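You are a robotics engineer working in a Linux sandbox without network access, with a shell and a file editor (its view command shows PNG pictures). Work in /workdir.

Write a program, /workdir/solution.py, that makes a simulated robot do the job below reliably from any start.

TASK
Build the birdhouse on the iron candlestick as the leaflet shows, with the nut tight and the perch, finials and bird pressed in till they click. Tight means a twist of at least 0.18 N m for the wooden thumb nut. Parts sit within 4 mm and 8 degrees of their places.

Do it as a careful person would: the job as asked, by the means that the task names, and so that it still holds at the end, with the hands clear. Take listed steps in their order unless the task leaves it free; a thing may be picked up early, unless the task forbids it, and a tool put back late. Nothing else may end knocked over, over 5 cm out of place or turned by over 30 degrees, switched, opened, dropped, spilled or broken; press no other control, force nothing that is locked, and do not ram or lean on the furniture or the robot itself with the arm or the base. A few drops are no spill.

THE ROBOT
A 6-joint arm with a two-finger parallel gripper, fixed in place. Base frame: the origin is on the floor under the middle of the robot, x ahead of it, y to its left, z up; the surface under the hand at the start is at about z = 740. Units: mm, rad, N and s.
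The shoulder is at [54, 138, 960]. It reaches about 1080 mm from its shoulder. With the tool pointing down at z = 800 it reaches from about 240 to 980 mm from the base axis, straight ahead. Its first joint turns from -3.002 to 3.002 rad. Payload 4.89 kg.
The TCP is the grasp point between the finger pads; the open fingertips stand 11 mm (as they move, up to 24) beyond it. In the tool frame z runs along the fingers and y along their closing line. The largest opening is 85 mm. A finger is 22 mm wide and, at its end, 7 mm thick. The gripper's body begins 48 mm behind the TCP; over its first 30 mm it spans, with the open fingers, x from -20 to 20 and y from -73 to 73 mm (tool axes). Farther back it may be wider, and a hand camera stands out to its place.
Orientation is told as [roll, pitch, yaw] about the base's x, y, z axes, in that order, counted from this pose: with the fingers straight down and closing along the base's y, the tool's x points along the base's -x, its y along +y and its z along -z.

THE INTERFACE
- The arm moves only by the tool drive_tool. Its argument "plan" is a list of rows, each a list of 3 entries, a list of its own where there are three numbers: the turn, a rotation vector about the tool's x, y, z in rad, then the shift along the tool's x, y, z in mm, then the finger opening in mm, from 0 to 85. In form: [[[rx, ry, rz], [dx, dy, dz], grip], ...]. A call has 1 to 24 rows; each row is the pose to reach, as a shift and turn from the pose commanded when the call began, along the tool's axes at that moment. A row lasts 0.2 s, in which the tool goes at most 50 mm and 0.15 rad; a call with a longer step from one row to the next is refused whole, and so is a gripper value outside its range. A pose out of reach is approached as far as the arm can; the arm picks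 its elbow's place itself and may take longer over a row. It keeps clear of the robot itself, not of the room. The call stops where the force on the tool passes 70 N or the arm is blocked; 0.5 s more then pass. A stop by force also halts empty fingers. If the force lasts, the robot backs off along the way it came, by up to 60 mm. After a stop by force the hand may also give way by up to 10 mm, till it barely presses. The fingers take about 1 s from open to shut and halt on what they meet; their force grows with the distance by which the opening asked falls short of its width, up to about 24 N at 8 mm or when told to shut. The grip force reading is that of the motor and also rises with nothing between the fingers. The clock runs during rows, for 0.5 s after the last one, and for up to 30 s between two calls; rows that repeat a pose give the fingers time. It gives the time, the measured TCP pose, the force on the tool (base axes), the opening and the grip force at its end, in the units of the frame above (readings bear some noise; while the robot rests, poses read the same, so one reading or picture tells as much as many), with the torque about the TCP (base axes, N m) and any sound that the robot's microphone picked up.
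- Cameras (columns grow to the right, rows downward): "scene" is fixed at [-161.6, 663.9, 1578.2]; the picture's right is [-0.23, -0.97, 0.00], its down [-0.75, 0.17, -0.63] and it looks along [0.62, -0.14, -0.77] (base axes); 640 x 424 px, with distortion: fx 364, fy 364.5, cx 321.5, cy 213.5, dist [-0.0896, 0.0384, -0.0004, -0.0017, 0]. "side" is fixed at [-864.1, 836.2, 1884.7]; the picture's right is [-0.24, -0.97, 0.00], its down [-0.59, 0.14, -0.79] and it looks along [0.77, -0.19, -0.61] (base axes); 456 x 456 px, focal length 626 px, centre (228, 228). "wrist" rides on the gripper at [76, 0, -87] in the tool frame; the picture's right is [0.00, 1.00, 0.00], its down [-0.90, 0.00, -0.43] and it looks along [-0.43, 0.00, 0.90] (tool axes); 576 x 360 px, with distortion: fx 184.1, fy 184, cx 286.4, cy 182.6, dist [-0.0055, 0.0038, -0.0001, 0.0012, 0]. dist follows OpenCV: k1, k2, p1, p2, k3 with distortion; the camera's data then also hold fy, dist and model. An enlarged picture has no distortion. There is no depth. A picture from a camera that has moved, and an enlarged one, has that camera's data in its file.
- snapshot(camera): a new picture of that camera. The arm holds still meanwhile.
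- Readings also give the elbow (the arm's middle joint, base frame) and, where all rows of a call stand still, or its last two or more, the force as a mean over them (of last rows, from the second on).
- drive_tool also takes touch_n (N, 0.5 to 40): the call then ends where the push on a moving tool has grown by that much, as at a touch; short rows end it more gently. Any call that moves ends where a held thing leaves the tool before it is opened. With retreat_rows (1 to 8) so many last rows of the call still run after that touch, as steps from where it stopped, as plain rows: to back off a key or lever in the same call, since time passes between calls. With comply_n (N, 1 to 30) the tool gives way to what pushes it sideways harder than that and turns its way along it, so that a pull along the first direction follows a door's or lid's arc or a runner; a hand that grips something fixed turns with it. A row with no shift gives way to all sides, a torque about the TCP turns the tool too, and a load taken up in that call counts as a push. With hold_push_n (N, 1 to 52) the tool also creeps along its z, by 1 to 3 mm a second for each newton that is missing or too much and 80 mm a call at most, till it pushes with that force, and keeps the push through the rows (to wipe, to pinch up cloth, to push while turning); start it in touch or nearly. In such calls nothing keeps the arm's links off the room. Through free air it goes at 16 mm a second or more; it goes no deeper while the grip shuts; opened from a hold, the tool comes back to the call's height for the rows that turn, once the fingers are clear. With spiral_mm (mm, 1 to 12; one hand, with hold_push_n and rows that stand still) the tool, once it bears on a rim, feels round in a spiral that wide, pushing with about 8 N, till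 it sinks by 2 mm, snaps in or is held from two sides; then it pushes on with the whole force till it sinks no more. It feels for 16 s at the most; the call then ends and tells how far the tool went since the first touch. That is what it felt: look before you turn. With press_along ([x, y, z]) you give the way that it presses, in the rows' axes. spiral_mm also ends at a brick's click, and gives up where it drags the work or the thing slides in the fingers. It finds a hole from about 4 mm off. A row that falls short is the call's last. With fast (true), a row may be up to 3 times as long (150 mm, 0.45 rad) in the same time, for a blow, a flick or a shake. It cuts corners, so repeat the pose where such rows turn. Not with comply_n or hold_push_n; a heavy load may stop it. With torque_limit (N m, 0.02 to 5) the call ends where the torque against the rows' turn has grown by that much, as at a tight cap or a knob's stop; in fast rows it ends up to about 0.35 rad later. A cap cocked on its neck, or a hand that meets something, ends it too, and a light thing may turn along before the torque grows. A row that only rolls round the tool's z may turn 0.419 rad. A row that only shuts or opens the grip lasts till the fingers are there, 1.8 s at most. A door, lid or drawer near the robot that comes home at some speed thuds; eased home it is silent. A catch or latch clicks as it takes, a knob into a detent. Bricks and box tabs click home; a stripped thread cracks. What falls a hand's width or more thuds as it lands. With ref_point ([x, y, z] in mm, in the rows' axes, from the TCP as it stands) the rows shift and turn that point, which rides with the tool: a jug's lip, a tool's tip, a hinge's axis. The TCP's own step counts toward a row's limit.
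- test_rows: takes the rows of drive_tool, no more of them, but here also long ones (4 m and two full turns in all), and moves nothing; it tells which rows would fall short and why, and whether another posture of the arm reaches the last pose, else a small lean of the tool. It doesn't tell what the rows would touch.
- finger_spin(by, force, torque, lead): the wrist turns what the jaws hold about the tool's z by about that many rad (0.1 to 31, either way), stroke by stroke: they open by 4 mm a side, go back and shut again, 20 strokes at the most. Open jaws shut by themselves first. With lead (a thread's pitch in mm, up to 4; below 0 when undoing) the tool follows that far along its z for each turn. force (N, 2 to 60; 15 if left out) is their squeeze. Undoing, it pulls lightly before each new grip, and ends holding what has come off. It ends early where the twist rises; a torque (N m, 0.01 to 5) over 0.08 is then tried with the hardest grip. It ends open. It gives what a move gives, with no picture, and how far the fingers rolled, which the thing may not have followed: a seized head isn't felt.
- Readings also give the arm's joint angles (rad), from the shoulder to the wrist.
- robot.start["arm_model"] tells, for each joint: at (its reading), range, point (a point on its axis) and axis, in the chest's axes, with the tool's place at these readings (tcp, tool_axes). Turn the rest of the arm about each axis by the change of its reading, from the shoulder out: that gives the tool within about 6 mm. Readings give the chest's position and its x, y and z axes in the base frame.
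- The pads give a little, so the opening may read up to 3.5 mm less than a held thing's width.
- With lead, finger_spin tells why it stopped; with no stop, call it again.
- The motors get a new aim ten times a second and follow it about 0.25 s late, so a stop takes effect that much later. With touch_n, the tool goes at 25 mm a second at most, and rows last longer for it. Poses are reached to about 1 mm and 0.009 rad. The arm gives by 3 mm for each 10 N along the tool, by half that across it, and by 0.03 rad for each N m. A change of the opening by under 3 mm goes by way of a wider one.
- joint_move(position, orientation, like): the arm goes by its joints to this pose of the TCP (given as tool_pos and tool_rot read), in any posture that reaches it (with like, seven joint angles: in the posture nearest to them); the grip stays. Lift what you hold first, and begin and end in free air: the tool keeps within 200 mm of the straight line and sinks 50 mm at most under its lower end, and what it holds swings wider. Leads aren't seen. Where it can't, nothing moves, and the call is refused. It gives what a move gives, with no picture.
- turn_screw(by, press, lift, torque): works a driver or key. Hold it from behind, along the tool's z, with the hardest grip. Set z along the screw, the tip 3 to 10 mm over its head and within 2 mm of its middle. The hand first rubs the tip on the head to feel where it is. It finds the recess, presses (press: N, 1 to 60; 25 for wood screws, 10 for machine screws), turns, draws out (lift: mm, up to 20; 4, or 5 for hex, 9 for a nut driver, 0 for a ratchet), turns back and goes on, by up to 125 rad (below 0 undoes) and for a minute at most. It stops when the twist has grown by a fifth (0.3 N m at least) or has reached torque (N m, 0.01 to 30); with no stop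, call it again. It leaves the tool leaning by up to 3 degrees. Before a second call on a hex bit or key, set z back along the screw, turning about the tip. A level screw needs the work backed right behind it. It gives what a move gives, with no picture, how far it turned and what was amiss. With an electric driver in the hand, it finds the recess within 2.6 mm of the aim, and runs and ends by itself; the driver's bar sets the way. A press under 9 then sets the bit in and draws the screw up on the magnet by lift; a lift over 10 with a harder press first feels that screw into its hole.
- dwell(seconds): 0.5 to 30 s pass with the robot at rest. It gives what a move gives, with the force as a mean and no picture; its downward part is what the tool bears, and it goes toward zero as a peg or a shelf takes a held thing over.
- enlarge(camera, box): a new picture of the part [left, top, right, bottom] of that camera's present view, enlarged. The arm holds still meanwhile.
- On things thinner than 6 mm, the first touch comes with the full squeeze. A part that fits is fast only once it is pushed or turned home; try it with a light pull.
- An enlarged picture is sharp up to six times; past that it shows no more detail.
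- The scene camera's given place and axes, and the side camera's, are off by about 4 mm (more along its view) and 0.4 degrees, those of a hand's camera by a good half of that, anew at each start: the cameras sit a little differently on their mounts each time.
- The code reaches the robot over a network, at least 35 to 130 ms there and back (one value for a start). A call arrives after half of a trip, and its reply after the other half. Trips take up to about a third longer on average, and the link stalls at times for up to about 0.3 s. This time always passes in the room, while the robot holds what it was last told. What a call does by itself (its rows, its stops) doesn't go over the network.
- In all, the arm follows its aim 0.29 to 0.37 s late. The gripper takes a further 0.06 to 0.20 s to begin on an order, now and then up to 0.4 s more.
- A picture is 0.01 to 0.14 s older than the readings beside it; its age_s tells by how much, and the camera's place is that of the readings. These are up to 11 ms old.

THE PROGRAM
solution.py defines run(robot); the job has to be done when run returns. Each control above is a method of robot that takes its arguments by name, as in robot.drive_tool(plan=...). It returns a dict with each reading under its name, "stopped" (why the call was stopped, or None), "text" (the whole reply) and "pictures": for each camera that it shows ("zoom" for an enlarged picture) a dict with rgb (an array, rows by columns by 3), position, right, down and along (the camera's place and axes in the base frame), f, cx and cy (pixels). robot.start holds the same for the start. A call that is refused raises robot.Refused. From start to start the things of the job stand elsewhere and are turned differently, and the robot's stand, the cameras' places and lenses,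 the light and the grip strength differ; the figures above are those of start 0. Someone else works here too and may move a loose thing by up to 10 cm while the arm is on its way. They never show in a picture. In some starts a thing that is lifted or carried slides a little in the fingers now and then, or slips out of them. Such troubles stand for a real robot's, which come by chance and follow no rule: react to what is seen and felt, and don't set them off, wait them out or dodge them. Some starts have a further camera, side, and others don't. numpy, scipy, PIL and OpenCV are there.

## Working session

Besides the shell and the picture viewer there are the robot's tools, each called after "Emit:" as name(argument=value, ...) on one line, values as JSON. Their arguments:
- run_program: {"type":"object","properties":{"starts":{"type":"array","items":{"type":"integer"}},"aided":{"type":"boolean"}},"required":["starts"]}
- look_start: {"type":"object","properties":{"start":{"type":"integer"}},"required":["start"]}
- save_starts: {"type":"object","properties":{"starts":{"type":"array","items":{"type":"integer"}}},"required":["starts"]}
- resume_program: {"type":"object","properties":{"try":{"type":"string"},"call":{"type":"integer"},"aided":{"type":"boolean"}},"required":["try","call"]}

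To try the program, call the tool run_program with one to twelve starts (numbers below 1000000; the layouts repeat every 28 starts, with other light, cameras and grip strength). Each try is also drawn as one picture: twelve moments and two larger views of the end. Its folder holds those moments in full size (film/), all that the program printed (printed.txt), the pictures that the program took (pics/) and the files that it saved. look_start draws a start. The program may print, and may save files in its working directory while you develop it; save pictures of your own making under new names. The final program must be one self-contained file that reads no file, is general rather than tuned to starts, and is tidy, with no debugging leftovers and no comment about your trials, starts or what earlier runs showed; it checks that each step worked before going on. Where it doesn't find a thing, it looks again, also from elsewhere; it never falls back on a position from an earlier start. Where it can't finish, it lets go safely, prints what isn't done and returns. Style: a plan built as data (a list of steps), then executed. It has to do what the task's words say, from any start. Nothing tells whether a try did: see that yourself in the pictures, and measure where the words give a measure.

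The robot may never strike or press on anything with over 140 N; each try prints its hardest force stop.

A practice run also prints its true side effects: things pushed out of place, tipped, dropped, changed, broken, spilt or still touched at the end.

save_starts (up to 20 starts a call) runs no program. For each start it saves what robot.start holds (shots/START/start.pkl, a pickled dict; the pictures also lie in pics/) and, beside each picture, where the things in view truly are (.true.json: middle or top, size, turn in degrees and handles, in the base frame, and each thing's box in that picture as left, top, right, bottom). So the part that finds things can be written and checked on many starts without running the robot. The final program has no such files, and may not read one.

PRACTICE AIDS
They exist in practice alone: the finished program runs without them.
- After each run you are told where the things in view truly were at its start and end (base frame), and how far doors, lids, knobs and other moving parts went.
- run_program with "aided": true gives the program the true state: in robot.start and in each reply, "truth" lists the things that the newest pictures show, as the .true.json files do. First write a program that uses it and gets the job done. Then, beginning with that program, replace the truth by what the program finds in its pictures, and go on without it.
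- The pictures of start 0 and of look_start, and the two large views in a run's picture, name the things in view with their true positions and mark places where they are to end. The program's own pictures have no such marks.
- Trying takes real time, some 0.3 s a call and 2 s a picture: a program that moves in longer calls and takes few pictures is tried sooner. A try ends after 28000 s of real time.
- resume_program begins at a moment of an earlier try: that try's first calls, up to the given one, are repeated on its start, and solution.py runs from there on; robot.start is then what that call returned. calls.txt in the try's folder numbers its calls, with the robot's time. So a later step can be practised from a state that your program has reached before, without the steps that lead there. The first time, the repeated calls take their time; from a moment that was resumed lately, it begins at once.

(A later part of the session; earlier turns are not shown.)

```bash
cd /workdir && cat src/d_arm.py src/e_plan.py
```

```text
# ---------------------------------------------------------------- moving

class Arm:
    """The robot's controls, in poses of the base frame."""

    def __init__(self, robot):
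        self.robot, self.mount, self.grip, self.heard = robot, CAMERA_MOUNT, 85.0, ""
        self.read(robot.start)
        self.aim = self.tool
        scene = robot.start["pictures"]["scene"]
        axes = Rotation.from_matrix(np.c_[scene["right"], scene["down"], scene["along"]])
        self.fixed = Pose(scene["position"], axes.as_matrix())

    def read(self, reply):
        self.reply = reply
        self.tool = Pose(reply["tool_pos"], Rotation.from_euler("xyz", reply["tool_rot"]).as_matrix() @ DOWN.R)
        self.opening, self.force = reply["grip_width"], np.array(reply["force"])
        self.heard += str(reply.get("heard") or "")

    def follow(self, waypoints, stride=45.0, **options):
        """Goes straight from one pose to the next. Returns why it was stopped, if it was."""
        poses = [self.aim]
        for goal in waypoints:
            start = poses[-1]
            step = start.inverse() @ goal
            count = max(1, math.ceil(np.linalg.norm(step.p) / stride), math.ceil(step.angle() / min(7, stride / 4)))
            poses += [start.towards(goal, (k + 1) / count) for k in range(count)]
        poses = poses[1:]
        while poses:
            steps = [self.aim.inverse() @ pose for pose in poses[:24]]
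            steps = list(itertools.takewhile(lambda s: s.angle() < 110, steps))
            goal, poses = poses[len(steps) - 1], poses[len(steps):]
            plan = [[s.rotvec().tolist(), s.p.tolist(), self.grip] for s in steps]
            self.read(self.robot.drive_tool(plan=plan, **options))
            strayed = np.linalg.norm(self.tool.p - goal.p) > 5 or {"comply_n", "hold_push_n"} & set(options)
            self.aim = self.tool if strayed or self.reply["stopped"] else goal.towards(self.tool, 0.35)
            if self.reply["stopped"]:
                return self.reply["stopped"]
        return None

    def set_grip(self, opening):
        self.grip = float(opening)
        self.read(self.robot.drive_tool(plan=[[[0, 0, 0], [0, 0, 0], self.grip]]))

    def rest(self, seconds=0.5):
        self.read(self.robot.dwell(seconds=seconds))

    def spin(self, **how):
        self.read(self.robot.finger_spin(**how))
        self.aim, self.grip = self.tool, self.opening

    def camera(self, name, tool):
        return tool @ self.mount if name == "wrist" else self.fixed

    def preview(self, tool, camera="wrist"):
        """A view that tells what a camera would take in with the tool at a pose."""
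        wide = self.robot.start["pictures"][camera]
        return View(wide["rgb"], wide["f"], (wide["cx"], wide["cy"]), self.camera(camera, tool),
                    hand_at(tool, self.opening))

    def look(self, points, margin=12.0, camera="wrist"):
        """An enlarged picture that takes in the points."""
        wide = self.robot.start["pictures"][camera]
        size, (k1, k2) = np.array(wide["rgb"].shape[1::-1], float), wide.get("dist", (0, 0))[:2]
        local = self.camera(camera, self.tool).inverse() @ points
        depth = np.maximum(local[:, 2:], 30)
        rays = local[:, :2] / depth
        square = np.minimum(1, (rays ** 2).sum(1, keepdims=True))
        pixels = rays * (1 + k1 * square + k2 * square ** 2) * wide["f"] + [wide["cx"], wide["cy"]]
        low, high = (pixels - margin * wide["f"] / depth).min(0), (pixels + margin * wide["f"] / depth).max(0)
        half = size / 2 * np.clip(((high - low) / size).max(), 1 / 6, 1)
        centre = np.clip((low + high) / 2, half, size - half)
        return self.enlarge(np.r_[centre - half, centre + half], camera)

    def enlarge(self, corners, camera="wrist"):
        picture = self.robot.enlarge(camera=camera, box=[float(c) for c in corners])["pictures"]["zoom"]
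        return View(picture["rgb"], picture["f"], (picture["cx"] - 0.5, picture["cy"] - 0.5),
                    self.camera(camera, self.tool), hand_at(self.tool, self.opening))

    def fingers(self):
        return Thing("fingers", Shape(pads(self.opening)), self.tool)

    def panorama(self):
        """A sharp picture of all that the hand's camera sees before the fingers, put together from six."""
        wide = self.robot.start["pictures"]["wrist"]
        size = np.array(wide["rgb"].shape[1::-1]) // 3
        rgb, centre = np.zeros((6 * size[1] - 8, 9 * size[0] - 12, 3), np.uint8), 3 * np.array([wide["cx"], wide["cy"]]) - 8
        for corner in itertools.product(range(3), range(2)):
            tile = self.enlarge(np.r_[corner * size, corner * size + size])
            scale = 3 * wide["f"] / tile.focal
            cv2.warpAffine(tile.rgb, np.c_[np.eye(2) * scale, centre - scale * tile.centre], rgb.shape[1::-1], rgb,
                           cv2.INTER_LINEAR, cv2.BORDER_TRANSPARENT)
        return View(rgb, 3 * wide["f"], centre, tile.camera, tile.hand)


def viewpoint(point, distance, yaw, tilt=0.0, above=10.0, aside=0.0):
    """The tool pose that has a point at a distance from the camera, so far above and beside its axis."""
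    attitude = turn("z", yaw) @ turn("y", tilt) @ DOWN
    return attitude.moved(point - attitude @ CAMERA_MOUNT @ turn("x", above) @ turn("y", aside) @ (Z * distance))


def outward(point):
    return turn("z", polar(point)[1]) @ X


def drawn_in(tool):
    """The pose, moved towards the robot as far as the arm's reach demands."""
    while joints_for(tool)[1] < 4 and polar(tool.p)[0] > 400:
        tool = tool.moved(-2 * outward(tool.p))
    return tool


def rise(pose, height):
    path = []
    while pose.p[2] < height - 0.1:
        pose = drawn_in(pose.moved(Z * min(25, height - pose.p[2])))
        path.append(pose)
    return path


def swing(start, goal):
    """Poses from start to goal with the joints turning evenly, so that the wrist stays within its range."""
    a, b = joints_for(start)[0], joints_for(goal)[0]
    count = math.ceil(max(abs(b - a).max() / 0.11, np.linalg.norm(goal.p - start.p) / 40, 1))
    return [arm_at(a + (b - a) * k / count)[0] for k in range(1, count)] + [goal]


# ---------------------------------------------------------------- the plan

@dataclass(eq=False)
class Spot:
    """A place for a part: on which thing (None: the table) and where on it.

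    The part slides in by the depth along its own z, and may lean about its x by the play while it does.
    """
    base: str | None
    pose: Pose
    depth: float = 0.0
    play: float = 0.0


@dataclass(eq=False)
class Step:
    label: str
    shape: Shape
    spot: Spot
    finish: str = "set"


NUT_SPOT = Spot("floor", at(), STUD_Z - SEAT_Z)
PLAN = [
    Step("the floor on the candlestick", FLOOR, Spot("candlestick", at(z=SEAT_Z), 21)),
    Step("the nut", NUT, NUT_SPOT, "screw"),
    Step("the back gable", BACK_GABLE, Spot("floor", at(0, GABLE_Y, 0, 180), 11, 3)),
    Step("the front gable", FRONT_GABLE, Spot("floor", at(0, -GABLE_Y), 11, 3)),
    *[Step("a side wall", WALL, Spot("floor", at(x, 0, 0, 90), 66)) for x in (WALL_X, -WALL_X)],
    Step("the perch", PERCH, Spot("front gable", at(0, -6, PERCH_Z) @ turn("x", 90), 11), "click"),
    *[Step("a picket", PICKET, Spot("floor", at(x, PICKET_Y, -11), 11, 3)) for x in PICKET_XS],
    Step("the roof", ROOF, Spot("floor", at(z=56.4), 16)),
    *[Step("a finial", FINIAL, Spot("roof", at(0, y, RIDGE_Z), 11), "click") for y in (FINIAL_Y, -FINIAL_Y)],
    Step("the bird", BIRD, Spot("roof", at(z=RIDGE_Z), 11), "click"),
]

# Where each part stands in its rack or tray.
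HOMES = {name: Spot(group[0][0], pose, 14 if shape is WALL else 11, 0 if group[0][1] is TRAY else 3)
         for group in GROUPS for name, shape, pose in group[1:]}


# ---------------------------------------------------------------- grasps

@dataclass(eq=False)
class Grasp:
    """The tool's pose in a part's frame, the width held, and how much less it is liked than the best."""
    tool: Pose
    width: float
    cost: float = 0.0
    shallow: bool = False


def pinches(point, beyond, width, tilts=(0,), leans=(0,), yaw=0, cost=0.0):
    """Grasps whose fingertips pass a point of the part by some way, with the hand either way round.

    Untilted, the fingers point down and close along y, turned by the yaw. The hand tilts about the closing line
    and leans across it.
    """
    return [Grasp(at(*point, yaw) @ turn("y", tilt) @ turn("x", lean) @ at(z=fingertip(width) - beyond, yaw=flip) @ DOWN,
                  width, cost + (tilt / 35) ** 2 + abs(lean) / 8)
            for tilt in tilts for lean in leans for flip in (0, 180)]


def edge_pinches(point, thickness, tilts, leans):
    """Grasps on the rim of a board with the hand leaning: so shallow that the board wedges without turning."""
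    grasps = []
    for tilt, lean in itertools.product(tilts, leans):
        a = math.radians(abs(lean))
        depth = thickness * max(0.58, math.tan(a + 0.08))
        middle = np.array(point) + turn("y", tilt) @ (-Z * depth / 2)
        grasps += pinches(middle, (depth * math.cos(a) - thickness * math.sin(a)) / 2,
                          thickness * math.cos(a) + depth * math.sin(a), [tilt], [lean], cost=3 + (lean / 20) ** 2)
    return [replace(grasp, shallow=True) for grasp in grasps]


def low_pinches(point, up, closing, width, tilts=(-58, -45, -32, 32, 45, 58)):
    """Grasps for a part that lies with one of its directions up: the pads reach down to a point and no farther."""
    frame, grasps = Pose(point, np.c_[np.cross(closing, up), closing, up]), []
    for grasp in pinches((0, 0, 0), 0, width, tilts, cost=2):
        corners = grasp.tool @ np.concatenate(pads(width))
        lowest = corners[corners[:, 2] < corners[:, 2].min() + 0.3].mean(0)
        grasps.append(replace(grasp, tool=frame @ grasp.tool.moved(-lowest)))
    return grasps


def both(*angles):
    return sorted({s * a for a in angles for s in (-1, 1)})


GABLE_GRASPS = [
    *pinches((0, 0, 107), 11, 12, both(0, 15, 30, 45)),
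    *[g for s in (-1, 1) for g in pinches((s * 18, 0, 84), 6, 12, (s * 15, s * 30, s * 45), cost=1)],
    *[g for s in (-1, 1) for g in pinches((s * 26, 0, 80), 4, 12, (s * 60, s * 68, s * 76), cost=1)],
    *edge_pinches((0, 0, PEAK_Z), 12, both(0, 20, 40), both(5, 10, 15, 20, 25, 30, 35)),
    *[g for x in (-WALL_X, WALL_X) for g in low_pinches((x, 6.8, 45), Y, X, 23)],
    *low_pinches((0, 4, -10), -Y, X, 50, both(0, 32, 45, 58))]
GRASPS = {
    FLOOR: [*pinches((0, -63.2, 8), 5.5, 40, yaw=90), *pinches((0, -63.2, 8), 2, 40, both(15, 30), yaw=90, cost=1),
            *pinches((0, -63.2, 8), 5.5, 16.5, cost=1)],
    NUT: [*pinches((0, 0, 9), 6, 34), *pinches((0, 0, 9), 1.5, 34, both(35, 45, 55, 125, 135, 145), cost=2)],
    BACK_GABLE: GABLE_GRASPS,
    FRONT_GABLE: GABLE_GRASPS,
    WALL: [*[g for x in (-15, 0, 15) for g in pinches((x, 0, 66), 10, 6, both(0, 12, 24, 36), cost=abs(x) / 20)],
           *edge_pinches((0, 0, 77), 6, [0], both(5, 10, 15, 20, 25)),
           *low_pinches((0, -1.2, 52), Y, X, 70.6)],
    PERCH: [*pinches((0, 0, 33.2), 8, 16, (30, 38, 45)), *low_pinches((-6, 0, 31), X, Y, 16)],
    PICKET: [*pinches((0, 0, 36), 8, 6), *pinches((0, 0, 35), 4, 6, both(15, 25, 35)),
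             *pinches((0, 0, 34), 1.5, 6, both(45, 55)), *pinches((0, 0, 29), 0, 14, both(50, 60), yaw=90),
             *low_pinches((0, -1.2, 32), Y, X, 14), *low_pinches((-4.5, 0, 32), X, Y, 6)],
    ROOF: [*pinches((0, 0, 83), 9, 19, both(0, 15, 30), yaw=90),
           *[g for y in (-35, 35) for g in pinches((0, y, 83), 3, 19, both(45, 58), yaw=90, cost=2)]],
    FINIAL: [*pinches((0, 0, 17), 9, 17, both(0, 12, 24, 36)), *low_pinches((-6.5, 0, 16), X, Y, 17)],
    BIRD: [*pinches((1.7, 0, 20.8), 9, 23, both(0, 15, 30), both(0, 8, 16)),
           *[g for s in (-1, 1) for g in low_pinches((-1.5, -7 * s, 30), s * Y, X, 63)]],
}


@functools.cache
def grasps_of(shape):
    """The grasps of a part at which the hand touches it with the pads alone, the best first."""
    part = Thing("part", shape, Pose())
    return sorted((g for g in GRASPS[shape] if hand_at(g.tool, g.width + 4).gap(part, 1) > 0.5), key=lambda g: g.cost)


# ---------------------------------------------------------------- keeping clear

APPROACH_GAP, RELEASE_GAP, LINK_RADIUS = 16.0, 7.0, 62.0
MISS_COST, SLOT_COST, TABLE_COST = 2.0, 6.0, 14.0


def back_off(tool, distance):
    """The pose that far back along the fingers, drawn in as far as the arm's reach demands."""
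    return drawn_in(tool @ at(z=-distance))


def posture_cost(tool):
    """Prefers a wrist far from its stop, the camera uppermost, and fingers that point away from the robot."""
    if tool.R[2, 2] > 0.2 or not reachable(tool):
        return math.inf
    joints, slack = joints_for(tool)
    return ((joints[5] / 3) ** 4 + max(0, -tool.R[2, 0]) + max(0, 1 - slack / 12)
            + 0.5 * math.hypot(*tool.R[:2, 2]) - 0.5 * tool.R[:, 2] @ outward(tool.p))


@dataclass
class Stance:
    """How a part stands in a spot while it is held: how it leans, and which of its like sides is which."""
    cost: float
    lean: Pose = None
    same: Pose = None


@dataclass
class Move:
    """With which grasp and stance to pick a part up, and where to take it."""
    cost: float
    grasp: Grasp = None
    stance: Stance = None
    spot: Spot = None


class Scene:
    """Where the things on the table are, and how the hand can move among them."""

    def __init__(self, table):
        self.table, self.things, self.spots, self.area = table, {}, dict(HOMES), None
        self.misses = collections.Counter()

    def others(self, *things):
        names = {thing.name for thing in things if thing}
        return [t for t in self.things.values() if t.name not in names]

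    def carrier(self, thing):
        spot = self.spots.get(thing.name)
        return self.carrier(self.things[spot.base]) if spot and spot.base else thing

    def group(self, thing):
        """All that stands together with a thing, the carrier first."""
        carrier = self.carrier(thing)
        return [carrier] + [t for t in self.others(carrier) if self.carrier(t) is carrier]

    def space(self, things, motion, far):
        """The room, up to far, that things would have among the rest of the kit after a motion."""
        return min((thing.moved(motion).gap(other, far) for thing in things for other in self.others(*things)
                    if other.shape is not LEAFLET), default=far)

    def pose_of(self, spot):
        return self.things[spot.base].pose @ spot.pose if spot.base else spot.pose

    def way_out(self, spot, lean):
        return (self.pose_of(spot) @ lean).R[:, 2] if spot.depth else Z

    def free_place(self, part):
        """The roomiest point of the table amid the kit that the hand reaches with ease."""
        corners = np.concatenate([t.pose @ t.shape.points[::5] for t in self.others(part)])[:, :2]
        points = np.random.default_rng(0).dirichlet(np.full(len(self.area), 0.3), 600) @ self.area
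        return np.r_[max(points, key=lambda p: np.linalg.norm(corners - p, axis=1).min()
                         - max(0, abs(polar(p)[0] - 620) - 80)), self.table]

    def room(self, tool, opening, obstacles, far, load=None):
        """The least room, up to far, round the hand, the arm's wrist and a load: (shape, pose in the hand)."""
        bodies = [hand_at(tool, opening)] + ([Thing("load", load[0], tool @ load[1])] if load else [])
        links = arm_at(joints_for(tool)[0])[1]
        gaps = [far, links[:, 2].min() - self.table - LINK_RADIUS]
        gaps += [body.corners()[:, 2].min() - self.table for body in bodies]
        for thing in obstacles:
            gaps += [body.gap(thing, far) for body in bodies]
            gaps.append(thing.shape.distance(thing.pose.inverse() @ links, far + LINK_RADIUS) - LINK_RADIUS)
        return min(gaps)

    def crowding(self, part, out, tool, width, opening, least):
        """How cramped it is to come to a part, grasp it and draw it out, or the reverse."""
        if not reachable(tool.moved(out)):
            return math.inf
        others, room = self.others(part), 6.0
        for pose, size, obstacles in ((tool, width, others), (tool, opening, others), (tool.moved(out), width, others),
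                                      (back_off(tool, 20), opening, [part, *others])):
            room = self.room(pose, size, obstacles, room)
            if room < least:
                return math.inf
        return (6 - room) / 3

    def stance(self, part, spot, grasp, gap, least=1.5):
        """The best way for a part to stand in a spot with the hand on it."""
        pose, ways = self.pose_of(spot), []
        for lean in both(0, 0 if grasp.shallow else spot.play):
            for same in SYMMETRIES[part.shape]:
                tool = pose @ turn("x", lean) @ same @ grasp.tool
                askew = spot is NUT_SPOT and (tool.R[2, 2] > -0.998 or math.dist(tool.p[:2], pose.p[:2]) > 2.5)
                ways.append(Stance(math.inf if askew else posture_cost(tool) + abs(lean) / 5, turn("x", lean), same))
        best = Stance(math.inf)
        for way in sorted(ways, key=lambda w: w.cost):
            if way.cost < best.cost - 0.1:
                standing = Thing(part.name, part.shape, pose @ way.lean @ way.same)
                way.cost += self.crowding(standing, self.way_out(spot, way.lean) * (spot.depth + 4),
                                          standing.pose @ grasp.tool, grasp.width, min(85, grasp.width + gap), least)
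                best = min(best, way, key=lambda w: w.cost)
        return best

    def stations(self, part):
        """Vacant spots where a part can stand while the hand changes its grasp: slots first, then the table."""
        kinds = {FRONT_GABLE, BACK_GABLE} if part.shape in (FRONT_GABLE, BACK_GABLE) else {part.shape}
        spots = [HOMES[name] for group in GROUPS for name, shape, _ in group[1:] if shape in kinds]
        if len(kinds) > 1:
            spots += [step.spot for step in PLAN if step.shape in kinds]
            spots += [replace(spot, pose=spot.pose @ at(yaw=180)) for spot in spots]
        spots = [s for s in spots if all(math.dist(t.pose.p, self.pose_of(s).p) > 10 for t in self.others(part))]
        if len(kinds) > 1 or part.name not in HOMES:
            place = self.free_place(part)
            spots += [Spot(None, at(*place, yaw) @ rest) for rest in rests(part.shape) for yaw in range(0, 360, 45)]
        return spots

    def is_supported(self, part, motion):
        """Whether a part could lie where a motion takes it: on something and not inside it."""
        moved = part.moved(motion)
        return (buried(moved.pose @ part.shape.inner, self.others(part), self.table).mean() < 0.3
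                and min(moved.corners()[:, 2].min() - self.table, self.space([part], motion, 6)) < 6)

    def sits_in(self, part, spot):
        shift, angle = misplacement(part, self.pose_of(spot))
        return shift < 3.5 and angle < 7

    def spot_of(self, part, spots):
        """The spot that a part stands in, if any; only a likeness of it, if the part does not sit as it should."""
        for spot in spots:
            local = self.pose_of(spot).inverse() @ part.pose
            if math.hypot(*local.p[:2]) < 9 and -6 < local.p[2] < spot.depth and local.R[2, 2] > 0.85:
                return spot if self.sits_in(part, spot) else replace(spot, play=0)
        return None

    def source(self, part):
        """The spot that a part is in, just as it stands."""
        return replace(self.spots.get(part.name) or Spot(None, None), base=None, pose=part.pose)

    def next_move(self, part, goal):
        """The first move of the cheapest chain that takes a part to its goal, by way of stations if need be."""
        stance = functools.cache(functools.partial(self.stance, part))

        def best_move(here, there, limit):
            best = Move(limit)
            for grasp in itertools.takewhile(lambda g: g.cost < best.cost - 0.1, grasps_of(part.shape)):
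                pick = stance(here, grasp, APPROACH_GAP)
                cost = grasp.cost + pick.cost + MISS_COST * self.misses[part.name, grasp]
                if cost < best.cost:
                    cost += stance(there, grasp, RELEASE_GAP).cost
                    best = min(best, Move(cost, grasp, pick, there), key=lambda move: move.cost)
            return best

        reached, waiting = {self.source(part): (0.0, None)}, [goal, *self.stations(part)]
        while reached:
            here = min(reached, key=lambda spot: reached[spot][0])
            total, first = reached.pop(here)
            if here is goal:
                return first
            waiting = [spot for spot in waiting if spot is not here]
            for there in waiting:
                base = total + (0 if there is goal else SLOT_COST if there.base else TABLE_COST)
                move = best_move(here, there, min(reached.get(s, [math.inf])[0] for s in (there, goal)) - base)
                if move.grasp:
                    reached[there] = (base + move.cost, first or move)
        return None

    def route(self, start, goal, opening, obstacles, load):
        """The lowest way from one tool pose to another that keeps well clear: up, across and down."""
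        ends = [(pose, self.room(pose, opening, obstacles, 25, load)) for pose in (start, goal)]
        best = (-math.inf, None)
        for height in max(start.p[2], goal.p[2]) + np.arange(0, 330, 30):
            up, down = rise(start, height), [goal, *rise(goal, height)][::-1]
            legs, spare = [up, swing((up or [start])[-1], down[0]), down[1:]], 0.0
            for pose in itertools.chain(*legs):
                wanted = min(25, *(room - 1 + 0.2 * np.linalg.norm(pose.p - end.p) for end, room in ends))
                spare = min(spare, self.room(pose, opening, obstacles, wanted, load) - wanted)
                if spare < best[0]:
                    break
            best = max(best, (spare, legs), key=lambda b: b[0])
            if spare > -0.1:
                break
        if best[0] < -12:
            raise Trouble("there is no clear way for the hand")
        return best[1]
```

```bash
cd /workdir && head -c 20000 src/f_build.py
```

```text
# ---------------------------------------------------------------- building

SURE, FAIR, FAINT = 0.52, 0.38, 0.25
OVERVIEWS = ((0, 750), (0, 600), (18, 700), (-18, 700), (10, 880), (-10, 880))
SCANS = ((0, -10, 0), (50, -20, 0), (-50, -20, 0), (0, -10, 45), (0, -10, -45), (0, 15, 0))
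NUDGES = ((0, 0), (0, 1.6), (0, -1.6), (1.6, 0), (-1.6, 0))
GABLE_LEANS = (4.5, 6.5, 2.5)
ATTEMPTS = 20


class Builder:
    def __init__(self, robot):
        self.robot, self.arm, self.scene = robot, Arm(robot), Scene(TABLE_Z)
        self.held, self.grasp, self.snug, self.lost, self.built, self.drawn = None, None, 0.0, None, {}, set()
        eye, along = self.arm.fixed.p, self.arm.fixed.R[:, 2]
        self.bearing = polar(eye + along * (TABLE_Z - eye[2]) / along[2])[1]

    # -- going about

    def load(self):
        return self.held and (self.held.shape, self.grasp.tool.inverse())

    def go(self, poses, stride, **options):
        """Follows the poses, minding the part in the hand. Returns whether the hand was stopped."""
        stopped = self.arm.follow(poses, stride, **options)
        self.mind_part()
        return bool(stopped)

    def mind_part(self):
        if self.held:
            self.held.pose = self.arm.tool @ self.grasp.tool.inverse()
            if self.arm.opening < 1.5 or "left the tool" in (self.arm.reply["stopped"] or ""):
                self.held, self.lost = None, self.held
                raise Trouble(f"the {self.lost.name} slipped out")

    def obstacles(self):
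        return self.scene.others(self.held, self.lost)

    def is_clear(self, tool, room):
        return reachable(tool) and self.scene.room(tool, self.arm.grip, self.obstacles(), room, self.load()) >= room

    def travel(self, goal):
        opening = max(self.arm.opening, self.arm.grip)
        for leg in self.scene.route(self.arm.aim, goal, opening, self.obstacles(), self.load()):
            if leg and self.go(leg, 30 if self.held else 45):
                raise Trouble("the hand was stopped on its way")

    # -- finding things

    def look(self, things, margin=12.0):
        self.arm.rest()
        self.mind_part()
        return self.arm.look(np.concatenate([t.corners() for t in things]), margin)

    def table_point(self, radius, aside=0.0):
        return at(*SHOULDER[:2], self.scene.table, self.bearing + aside) @ (X * radius)

    def overview(self, aside, radius):
        self.travel(viewpoint(self.table_point(radius, aside), 660, self.bearing + aside, -20, 15))
        self.arm.rest()
        return self.arm.panorama()

    def scans(self, middle, radius):
        """Views of a round patch, each from elsewhere."""
        patch = Thing("patch", Shape([lathe((radius, -20), (radius, 20))]), Pose(middle))
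        for yaw, tilt, aside in SCANS:
            pose = drawn_in(viewpoint(middle, 200 + radius, polar(middle)[1] + yaw, tilt, 20, aside))
            for pose in (p for p in (pose, *rise(pose, pose.p[2] + 150)) if self.is_clear(p, 30)):
                self.travel(pose)
                yield self.look([patch], 0)
                break

    def match(self, things, views, spread, reach, start=Pose(), frame=None):
        """Fits things to views from a first guess at their motion. Returns how well they fit, and the motion."""
        others, frame = self.scene.others(self.lost, *things), start @ (frame or things[0].pose)
        motion, quality = fit([t.moved(start) for t in things], views, others, frame, spread, reach)
        if things != [self.held]:
            fitted = [t.moved(motion @ start) for t in things]
            quality *= math.sqrt(np.mean([view.coloured(fitted, others) for view in views]))
        return quality, motion @ start

    def adopt(self, things, matches, least=FAIR):
        """Moves the things as the best of the matches says, if that is good enough."""
        score, motion = max(matches, key=lambda m: m[0], default=(0, None))
        if score >= least:
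            for thing in things:
                thing.pose = motion @ thing.pose
        return score >= least

    def search(self, things, view, region, spread=ON_TABLE, least=FAIR):
        """Looks for things about where they were, and all over a round region of the table."""
        trials = [Pose(), *[Pose(at(yaw=a) @ (6 * X)) for a in range(0, 360, 60)],
                  *Hunt(things, [view], self.scene.others(self.lost, *things), self.scene.table).on_table(region)]
        matches = [self.match(things, [view], spread, 5, trial) for trial in trials]
        return self.adopt(things, [m for m in matches if m[0] >= least and self.scene.space(things, m[1], 1) > -4], least)

    def survey(self):
        """Finds the kit on the table."""
        missing = [[Thing(name, shape, at(z=TABLE_Z) @ pose) for name, shape, pose in group] for group in GROUPS]
        self.scene.things.clear()
        for number, (aside, radius) in enumerate(OVERVIEWS):
            view = self.overview(aside, radius)
            for group in list(missing):
                region, least = (self.table_point(800), 520), SURE - 0.03 * number
                if group[0].shape is LEAFLET and "wall rack" in self.scene.things:
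                    region, least = (self.scene.things["wall rack"].pose.p + 150 * outward(region[0]), 250), FAINT
                if self.search(group, view, region, ROUGHLY_ON_TABLE, least):
                    self.scene.things.update({t.name: t for t in group})
                    missing.remove(group)
            if not missing:
                self.scene.area = np.array([t.middle()[:2] for t in self.scene.others() if t.shape is not LEAFLET])
                return view
        raise Trouble("could not find the " + ", ".join(group[0].name for group in missing))

    def calibrate(self, overview):
        """Learns the table's height and how the cameras sit, from views of the kit with the hand turned about."""
        arm, scene, floor = self.arm, self.scene, self.scene.things["floor"]
        groups = [[scene.things[name] for name, _, _ in group] for group in GROUPS if group[0][1] is not LEAFLET]
        far = arm.look(np.concatenate([thing.corners() for group in groups for thing in group]), 10, "scene")
        views = [overview]
        for yaw, tilt, aside in (-70, 0, -20), (0, -28, 0), (0, 0, 25), (70, 0, 20):
            self.travel(viewpoint(floor.middle(), 270, polar(floor.pose.p)[1] + yaw, tilt, 10, aside))
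            views.append(self.look([floor], 30))
            if self.match([floor], views[-1:], (10, 10, 5, 0.6, 0.6, 3), 14)[0] < FAIR:
                raise Trouble("the floor has been moved")
        finger_view = arm.look(arm.fingers().corners(), 8)
        for group in GROUPS:
            carrier = scene.things[group[0][0]].pose
            for name, _, pose in group:
                scene.things[name].pose = at(*carrier.p[:2], TABLE_Z, carrier.yaw()) @ pose
        for reach in 14, 4:
            arm.mount = arm.mount @ calibrate(groups, views, finger_view, arm.fingers(), far, reach)
        arm.fixed, scene.table = far.camera, scene.things["candlestick"].pose.p[2]

    def locate(self, thing):
        """Makes sure of where a thing and all that stands with it are. Returns whether they are where they were."""
        things, before = self.scene.group(thing), thing.pose
        frame = Pose(things[0].middle())
        view, region = self.look(things, 20), (frame.p, things[0].shape.radius + 120)
        if not (self.adopt(things, [self.match(things, [view], ON_TABLE, r, frame=frame) for r in (3, 8)], SURE)
                or self.search(things, view, region)):
            if not any(self.search(things, view, region) for view in self.scans(*region)):
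                self.lost = thing if things == [thing] and thing.shape in GRASPS else None
                raise Trouble(f"the {things[0].name} is not to be found")
            return False
        return misplacement(thing, before)[0] < 12

    def seek(self, part, views, region, spots, least):
        """Looks for a loose part in the spots and in any attitude all over a region."""
        scene = self.scene
        top = part.shape.radius + max([scene.table] + [t.corners()[:, 2].max() for t in scene.others(part)
                                                       if math.dist(t.middle()[:2], region[0][:2]) < region[1] + 80])
        trials = [Pose(), *[scene.pose_of(spot) @ part.pose.inverse() for spot in spots],
                  *Hunt([part], views, scene.others(part), scene.table).anywhere(region, top)]
        matches = [self.match([part], views, (5, 5, 5, 10, 10, 10), 4, trial, Pose(part.middle())) for trial in trials]
        return self.adopt([part], [m for m in matches if m[0] >= least and scene.is_supported(part, m[1])], least)

    def pin_down(self, part, spots):
        """Makes sure from close by of how a loose part lies, and of where the things round it are."""
        scene, region = self.scene, (part.middle(), part.shape.radius + 25)
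        views = list(itertools.islice(self.scans(*region), 4))
        if not views or not self.seek(part, views, region, spots, FAIR + 0.05):
            return False
        upright = max((part.pose @ same for same in SYMMETRIES[part.shape]), key=lambda pose: pose.R[2, 2])
        part.pose, self.lost = squared(part.shape, upright), None
        for carrier in {scene.carrier(t) for t in scene.others(part) if t.gap(part, 30) < 30}:
            things = scene.group(carrier)
            self.adopt(things, [self.match(things, views, (3, 3, 0.3, 0.1, 0.1, 2), r) for r in (3, 8)], SURE)
        scene.spots[part.name] = scene.spot_of(part, spots)
        return True

    def recover(self, goal):
        """Finds the lost part: first round where it was last, then farther and farther off."""
        scene, part, searched = self.scene, self.lost, []
        spots = [spot for spot in (goal, *scene.stations(part)) if spot.base]
        scene.spots[part.name], self.arm.grip = None, 85
        for place in sorted([part.middle()[:2], *scene.area], key=lambda p: math.dist(p, part.middle()[:2])):
            if all(math.dist(place, other) > 130 for other in searched):
                searched.append(place)
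                region, views = (np.r_[place, scene.table + 30], 190), []
                for view in self.scans(*region):
                    views.append(view)
                    if len(views) % 3 == 0 and self.seek(part, views, region, spots, FAIR) and self.pin_down(part, spots):
                        return
        raise Failure(f"the {part.name} is lost")

    def shown_from(self, tool, things, camera="wrist"):
        """How much of the things' edges a camera would see past the hand and its load."""
        view, load = self.arm.preview(tool, camera), self.held.moved(tool @ self.arm.tool.inverse())
        return sum(t.shape.weight[view.shown(t, [*self.obstacles(), load])].sum() for t in things)

    def lookout(self, things, tool):
        """A clear pose above a tool pose, or near it, from which the things show."""
        poses = [drawn_in(tool.moved(Z * up)) for up in (45, 90)]
        poses += [drawn_in(tool.moved(at(yaw=a) @ (aside, 0, up))) for aside, up in ((100, 45), (160, 90))
                  for a in range(0, 360, 45)]
        best = (0, tool)
        for pose in (p for p in poses if self.is_clear(p, 15)):
            best = max(best, (self.shown_from(pose, things) if things else math.inf, pose), key=lambda b: b[0])
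            if best[0] > 200:
                break
        return best[1]

    # -- minding the part in the hand

    def show_pose(self, lift):
        """A clear pose, lifted by so much, in which the fixed camera sees the part from the side of a finger."""
        tool, eye, poses = self.arm.aim, self.arm.fixed.p, []
        point = tool.p + Z * lift - outward(tool.p) * max(0, polar(tool.p)[0] - 760)
        ray = (eye - point) / np.linalg.norm(eye - point)
        facing = at(*point, math.degrees(math.atan2(ray[1], ray[0])))
        for yaw, lean, aside in itertools.product(range(-180, 180, 20), (0, 15, 30, 45), both(0, 25)):
            pose = about(facing, turn("yx", (-lean, aside))) @ Pose(point, turn("z", yaw).R @ tool.R)
            poses.append((abs(yaw) / 900 + math.hypot(lean, aside) / 60 - min(0.7, abs(pose.R[:, 1] @ ray)) * 2, pose))
        for _, pose in sorted(poses, key=lambda p: p[0]):
            links = arm_at(joints_for(pose)[0])[1] - point
            hidden = (np.linalg.norm(np.cross(links, ray), axis=1) < LINK_RADIUS + 10) & (links @ ray > 0)
            if not hidden.any() and self.is_clear(pose, 18):
                part = self.held.moved(pose @ self.arm.tool.inverse())
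                if self.shown_from(pose, [part], "scene") > 8 + 0.4 * part.shape.radius:
                    return pose
        return None

    def examine(self):
        """Finds how the part sits in the fingers, from the hand's camera and the fixed one together."""
        arm, part = self.arm, self.held
        for least, pose in zip((SURE, SURE, FAIR), filter(None, map(self.show_pose, (40, 45, 50, 70, 100, 140)))):
            self.travel(pose)
            near, frame = self.look([part], 15), arm.tool @ at(z=15)
            far = arm.look(part.corners(), 15, "scene")
            spread = (4, 1, 4, 6 if self.grasp.shallow else 1.5, 8, 3)
            matches = [self.match([part], [near, far], spread, 3, frame=frame)]
            if matches[0][0] < SURE + 0.2:
                slides = [turn("y", a) @ at(x, 0, z) for a in both(0, 12, 24) for x, z in ((0, 0), (0, 7), (7, 0), (-7, 0))]
                slides += [turn("x", a) for a in both(5, 10, 16) if self.grasp.shallow]
                matches += [self.match([part], [near, far], spread, 5, about(frame, slide), frame) for slide in slides]
            if self.adopt([part], matches, least):
                self.grasp = replace(self.grasp, tool=part.pose.inverse() @ arm.tool)
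                self.snug = self.snugness(near)
                return
        raise Trouble(f"the {part.name} cannot be made out in the fingers")

    def snugness(self, view):
        """How well the view bears out that the part sits in the fingers as it did."""
        return self.match([self.held], [view], (0.3, 0.3, 0.3, 0.7, 0.7, 0.7), 1.2, frame=self.arm.tool @ at(z=15))[0]

    def has_slid(self):
        """Looks whether the part still sits in the fingers as it did, and examines it if that is in doubt."""
        score, before = self.snugness(self.look([self.held], 15)), self.grasp.tool
        if score > 0.8 * self.snug:
            return False
        self.examine()
        if misplacement(self.held, self.arm.tool @ before.inverse())[0] < 1.5:
            self.snug = min(self.snug, score)
        return True

    # -- handling parts

    def draw_nearer(self, rack):
        """Slides a rack a little towards the robot, with the fingertips pressed on its top."""
        arm, scene, group = self.arm, self.scene, self.scene.group(rack)
        side = -np.sign(rack.pose.R[:, 1] @ outward(rack.pose.p))
        touches = low_pinches((0, 10 * side, rack.shape.high[2]), Z, X, 1, both(35, 45, 55))
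        for length, touch in itertools.product((42, 30, 18), sorted(touches, key=lambda t: posture_cost(rack.pose @ t.tool))):
            way, tool = rack.pose.R[:, 1] * side * length, rack.pose @ touch.tool
            if (posture_cost(tool) < math.inf and scene.space(group, Pose(way), 5) >= 5
                    and scene.room(tool, 1, scene.others(rack), 3) >= 3
                    and scene.room(tool.moved(way), 1, scene.others(*group), 5) >= 5):
                break
        else:
            return
        arm.grip = 0
        self.travel(back_off(tool.moved(Z * 8), 65))
        if not self.locate(rack):
            raise Trouble(f"the {rack.name} has been moved")
        tool = rack.pose @ touch.tool
        self.go([back_off(tool.moved(Z * 6), 40), tool.moved(Z * 6)], 12)
        self.go([tool.moved(-Z * 4)], 2, touch_n=4)
        self.go([arm.aim.moved(way)], 4, hold_push_n=10, press_along=(-tool.R[2]).tolist())
        for thing in group:
            thing.pose = thing.pose.moved(way)
        self.drawn.add(rack.name)
        self.go([arm.aim.moved(Z * 8), back_off(arm.aim.moved(Z * 8), 65)], 12)
        self.locate(rack)

    def pick(self, part, move):
        """Grasps a part and draws it out of its spot."""
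        arm, grasp, stance = self.arm, move.grasp, move.stance
        opening = arm.grip = min(85, grasp.width + APPROACH_GAP)

        def tool():
            return part.pose @ stance.lean @ stance.same @ grasp.tool

        self.travel(back_off(tool(), 65))
        planned = tool()
        if not self.locate(part) or (planned.inverse() @ tool()).angle() > 8:
            raise Trouble(f"the {part.name} has been moved")
        self.go([back_off(tool(), 40), back_off(tool(), 18)], 20)
        planned = tool()
        blocked = self.go([planned], 5, touch_n=6) and math.dist(arm.tool.p, planned.p) > 2.5
        if not blocked:
            level = at(*part.pose.p, part.pose.yaw())
            self.adopt([part], [self.match([part], [self.look([part])], (1.5, 1.5, 0.3, 2, 1, 1.5), 3, frame=level)])
            blocked = math.dist(tool().p, planned.p) > 5
        for _ in range(3):
            if not blocked and math.dist(tool().p, arm.tool.p) > 1:
                self.go([tool()], 5)
        if not blocked:
            arm.set_grip(0)
        if blocked or not -4.5 < arm.opening - grasp.width < 2.5:
            self.scene.misses[part.name, grasp] += 1
            self.withdraw(opening)
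            self.lost = part
            raise Trouble(f"the {part.name} could not be grasped")
        source, offset = self.scene.source(part), (tool().inverse() @ arm.tool).p * (1, 0, 1)
        self.held, self.grasp = part, replace(grasp, tool=stance.same @ grasp.tool @ Pose(offset))
        self.scene.spots.pop(part.name, None)
        out = arm.aim.moved(self.scene.way_out(source, stance.lean) * (source.depth + 4))
        self.go([out, drawn_in(out.moved(Z * 8))], 6)
        self.examine()

    def withdraw(self, opening, distance=60):
        self.held = None
        self.arm.set_grip(min(85, opening))
        self.go([back_off(self.arm.aim, d) for d in (20, distance)], 15)

    def line_up(self, spots):
        """Carries the part to just before the first of the spots that suits the grasp as it is.

        Returns that spot, the part's pose in it and the way out of it.
        """
        scene, part = self.scene, self.held

        def choose():
            for spot in itertools.chain(spots, scene.stations(part)):
                stance = scene.stance(part, spot, self.grasp, RELEASE_GAP, 0.3)
                if stance.lean:
                    goal = scene.pose_of(spot) @ stance.lean @ stance.same
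                    out = scene.way_out(spot, stance.lean)
                    return spot, goal, out, drawn_in((goal @ self.grasp.tool).moved(out * (spot.depth + 14)))
            raise Trouble(f"the {part.name} sits askew in the fingers")

        for _ in range(6):
            spot, goal, out, hover = choose()
            base = scene.things.get(spot.base)
            if base:
                self.travel(self.lookout(scene.group(base), hover))
                if not self.locate(base) or math.dist(choose()[3].p, hover.p) > 30:
                    continue
                hover = choose()[3]
            self.travel(hover)
            if self.has_slid():
                continue
            if base and self.shown_from(hover, scene.group(base)) > 100:
                self.refine(base)
            if math.dist(choose()[3].p, hover.p) < 8:
                return choose()[:3]
        raise Trouble(f"the {part.name} could not be lined up")

    def refine(self, base):
        """Corrects the pose of what a part is about to go into; a gable or the roof has some play of its own."""
        things = self.scene.group(base)
        view = self.look(things)
        self.adopt(things, [self.match(things, [view], (2, 2, 0.3, 0
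```

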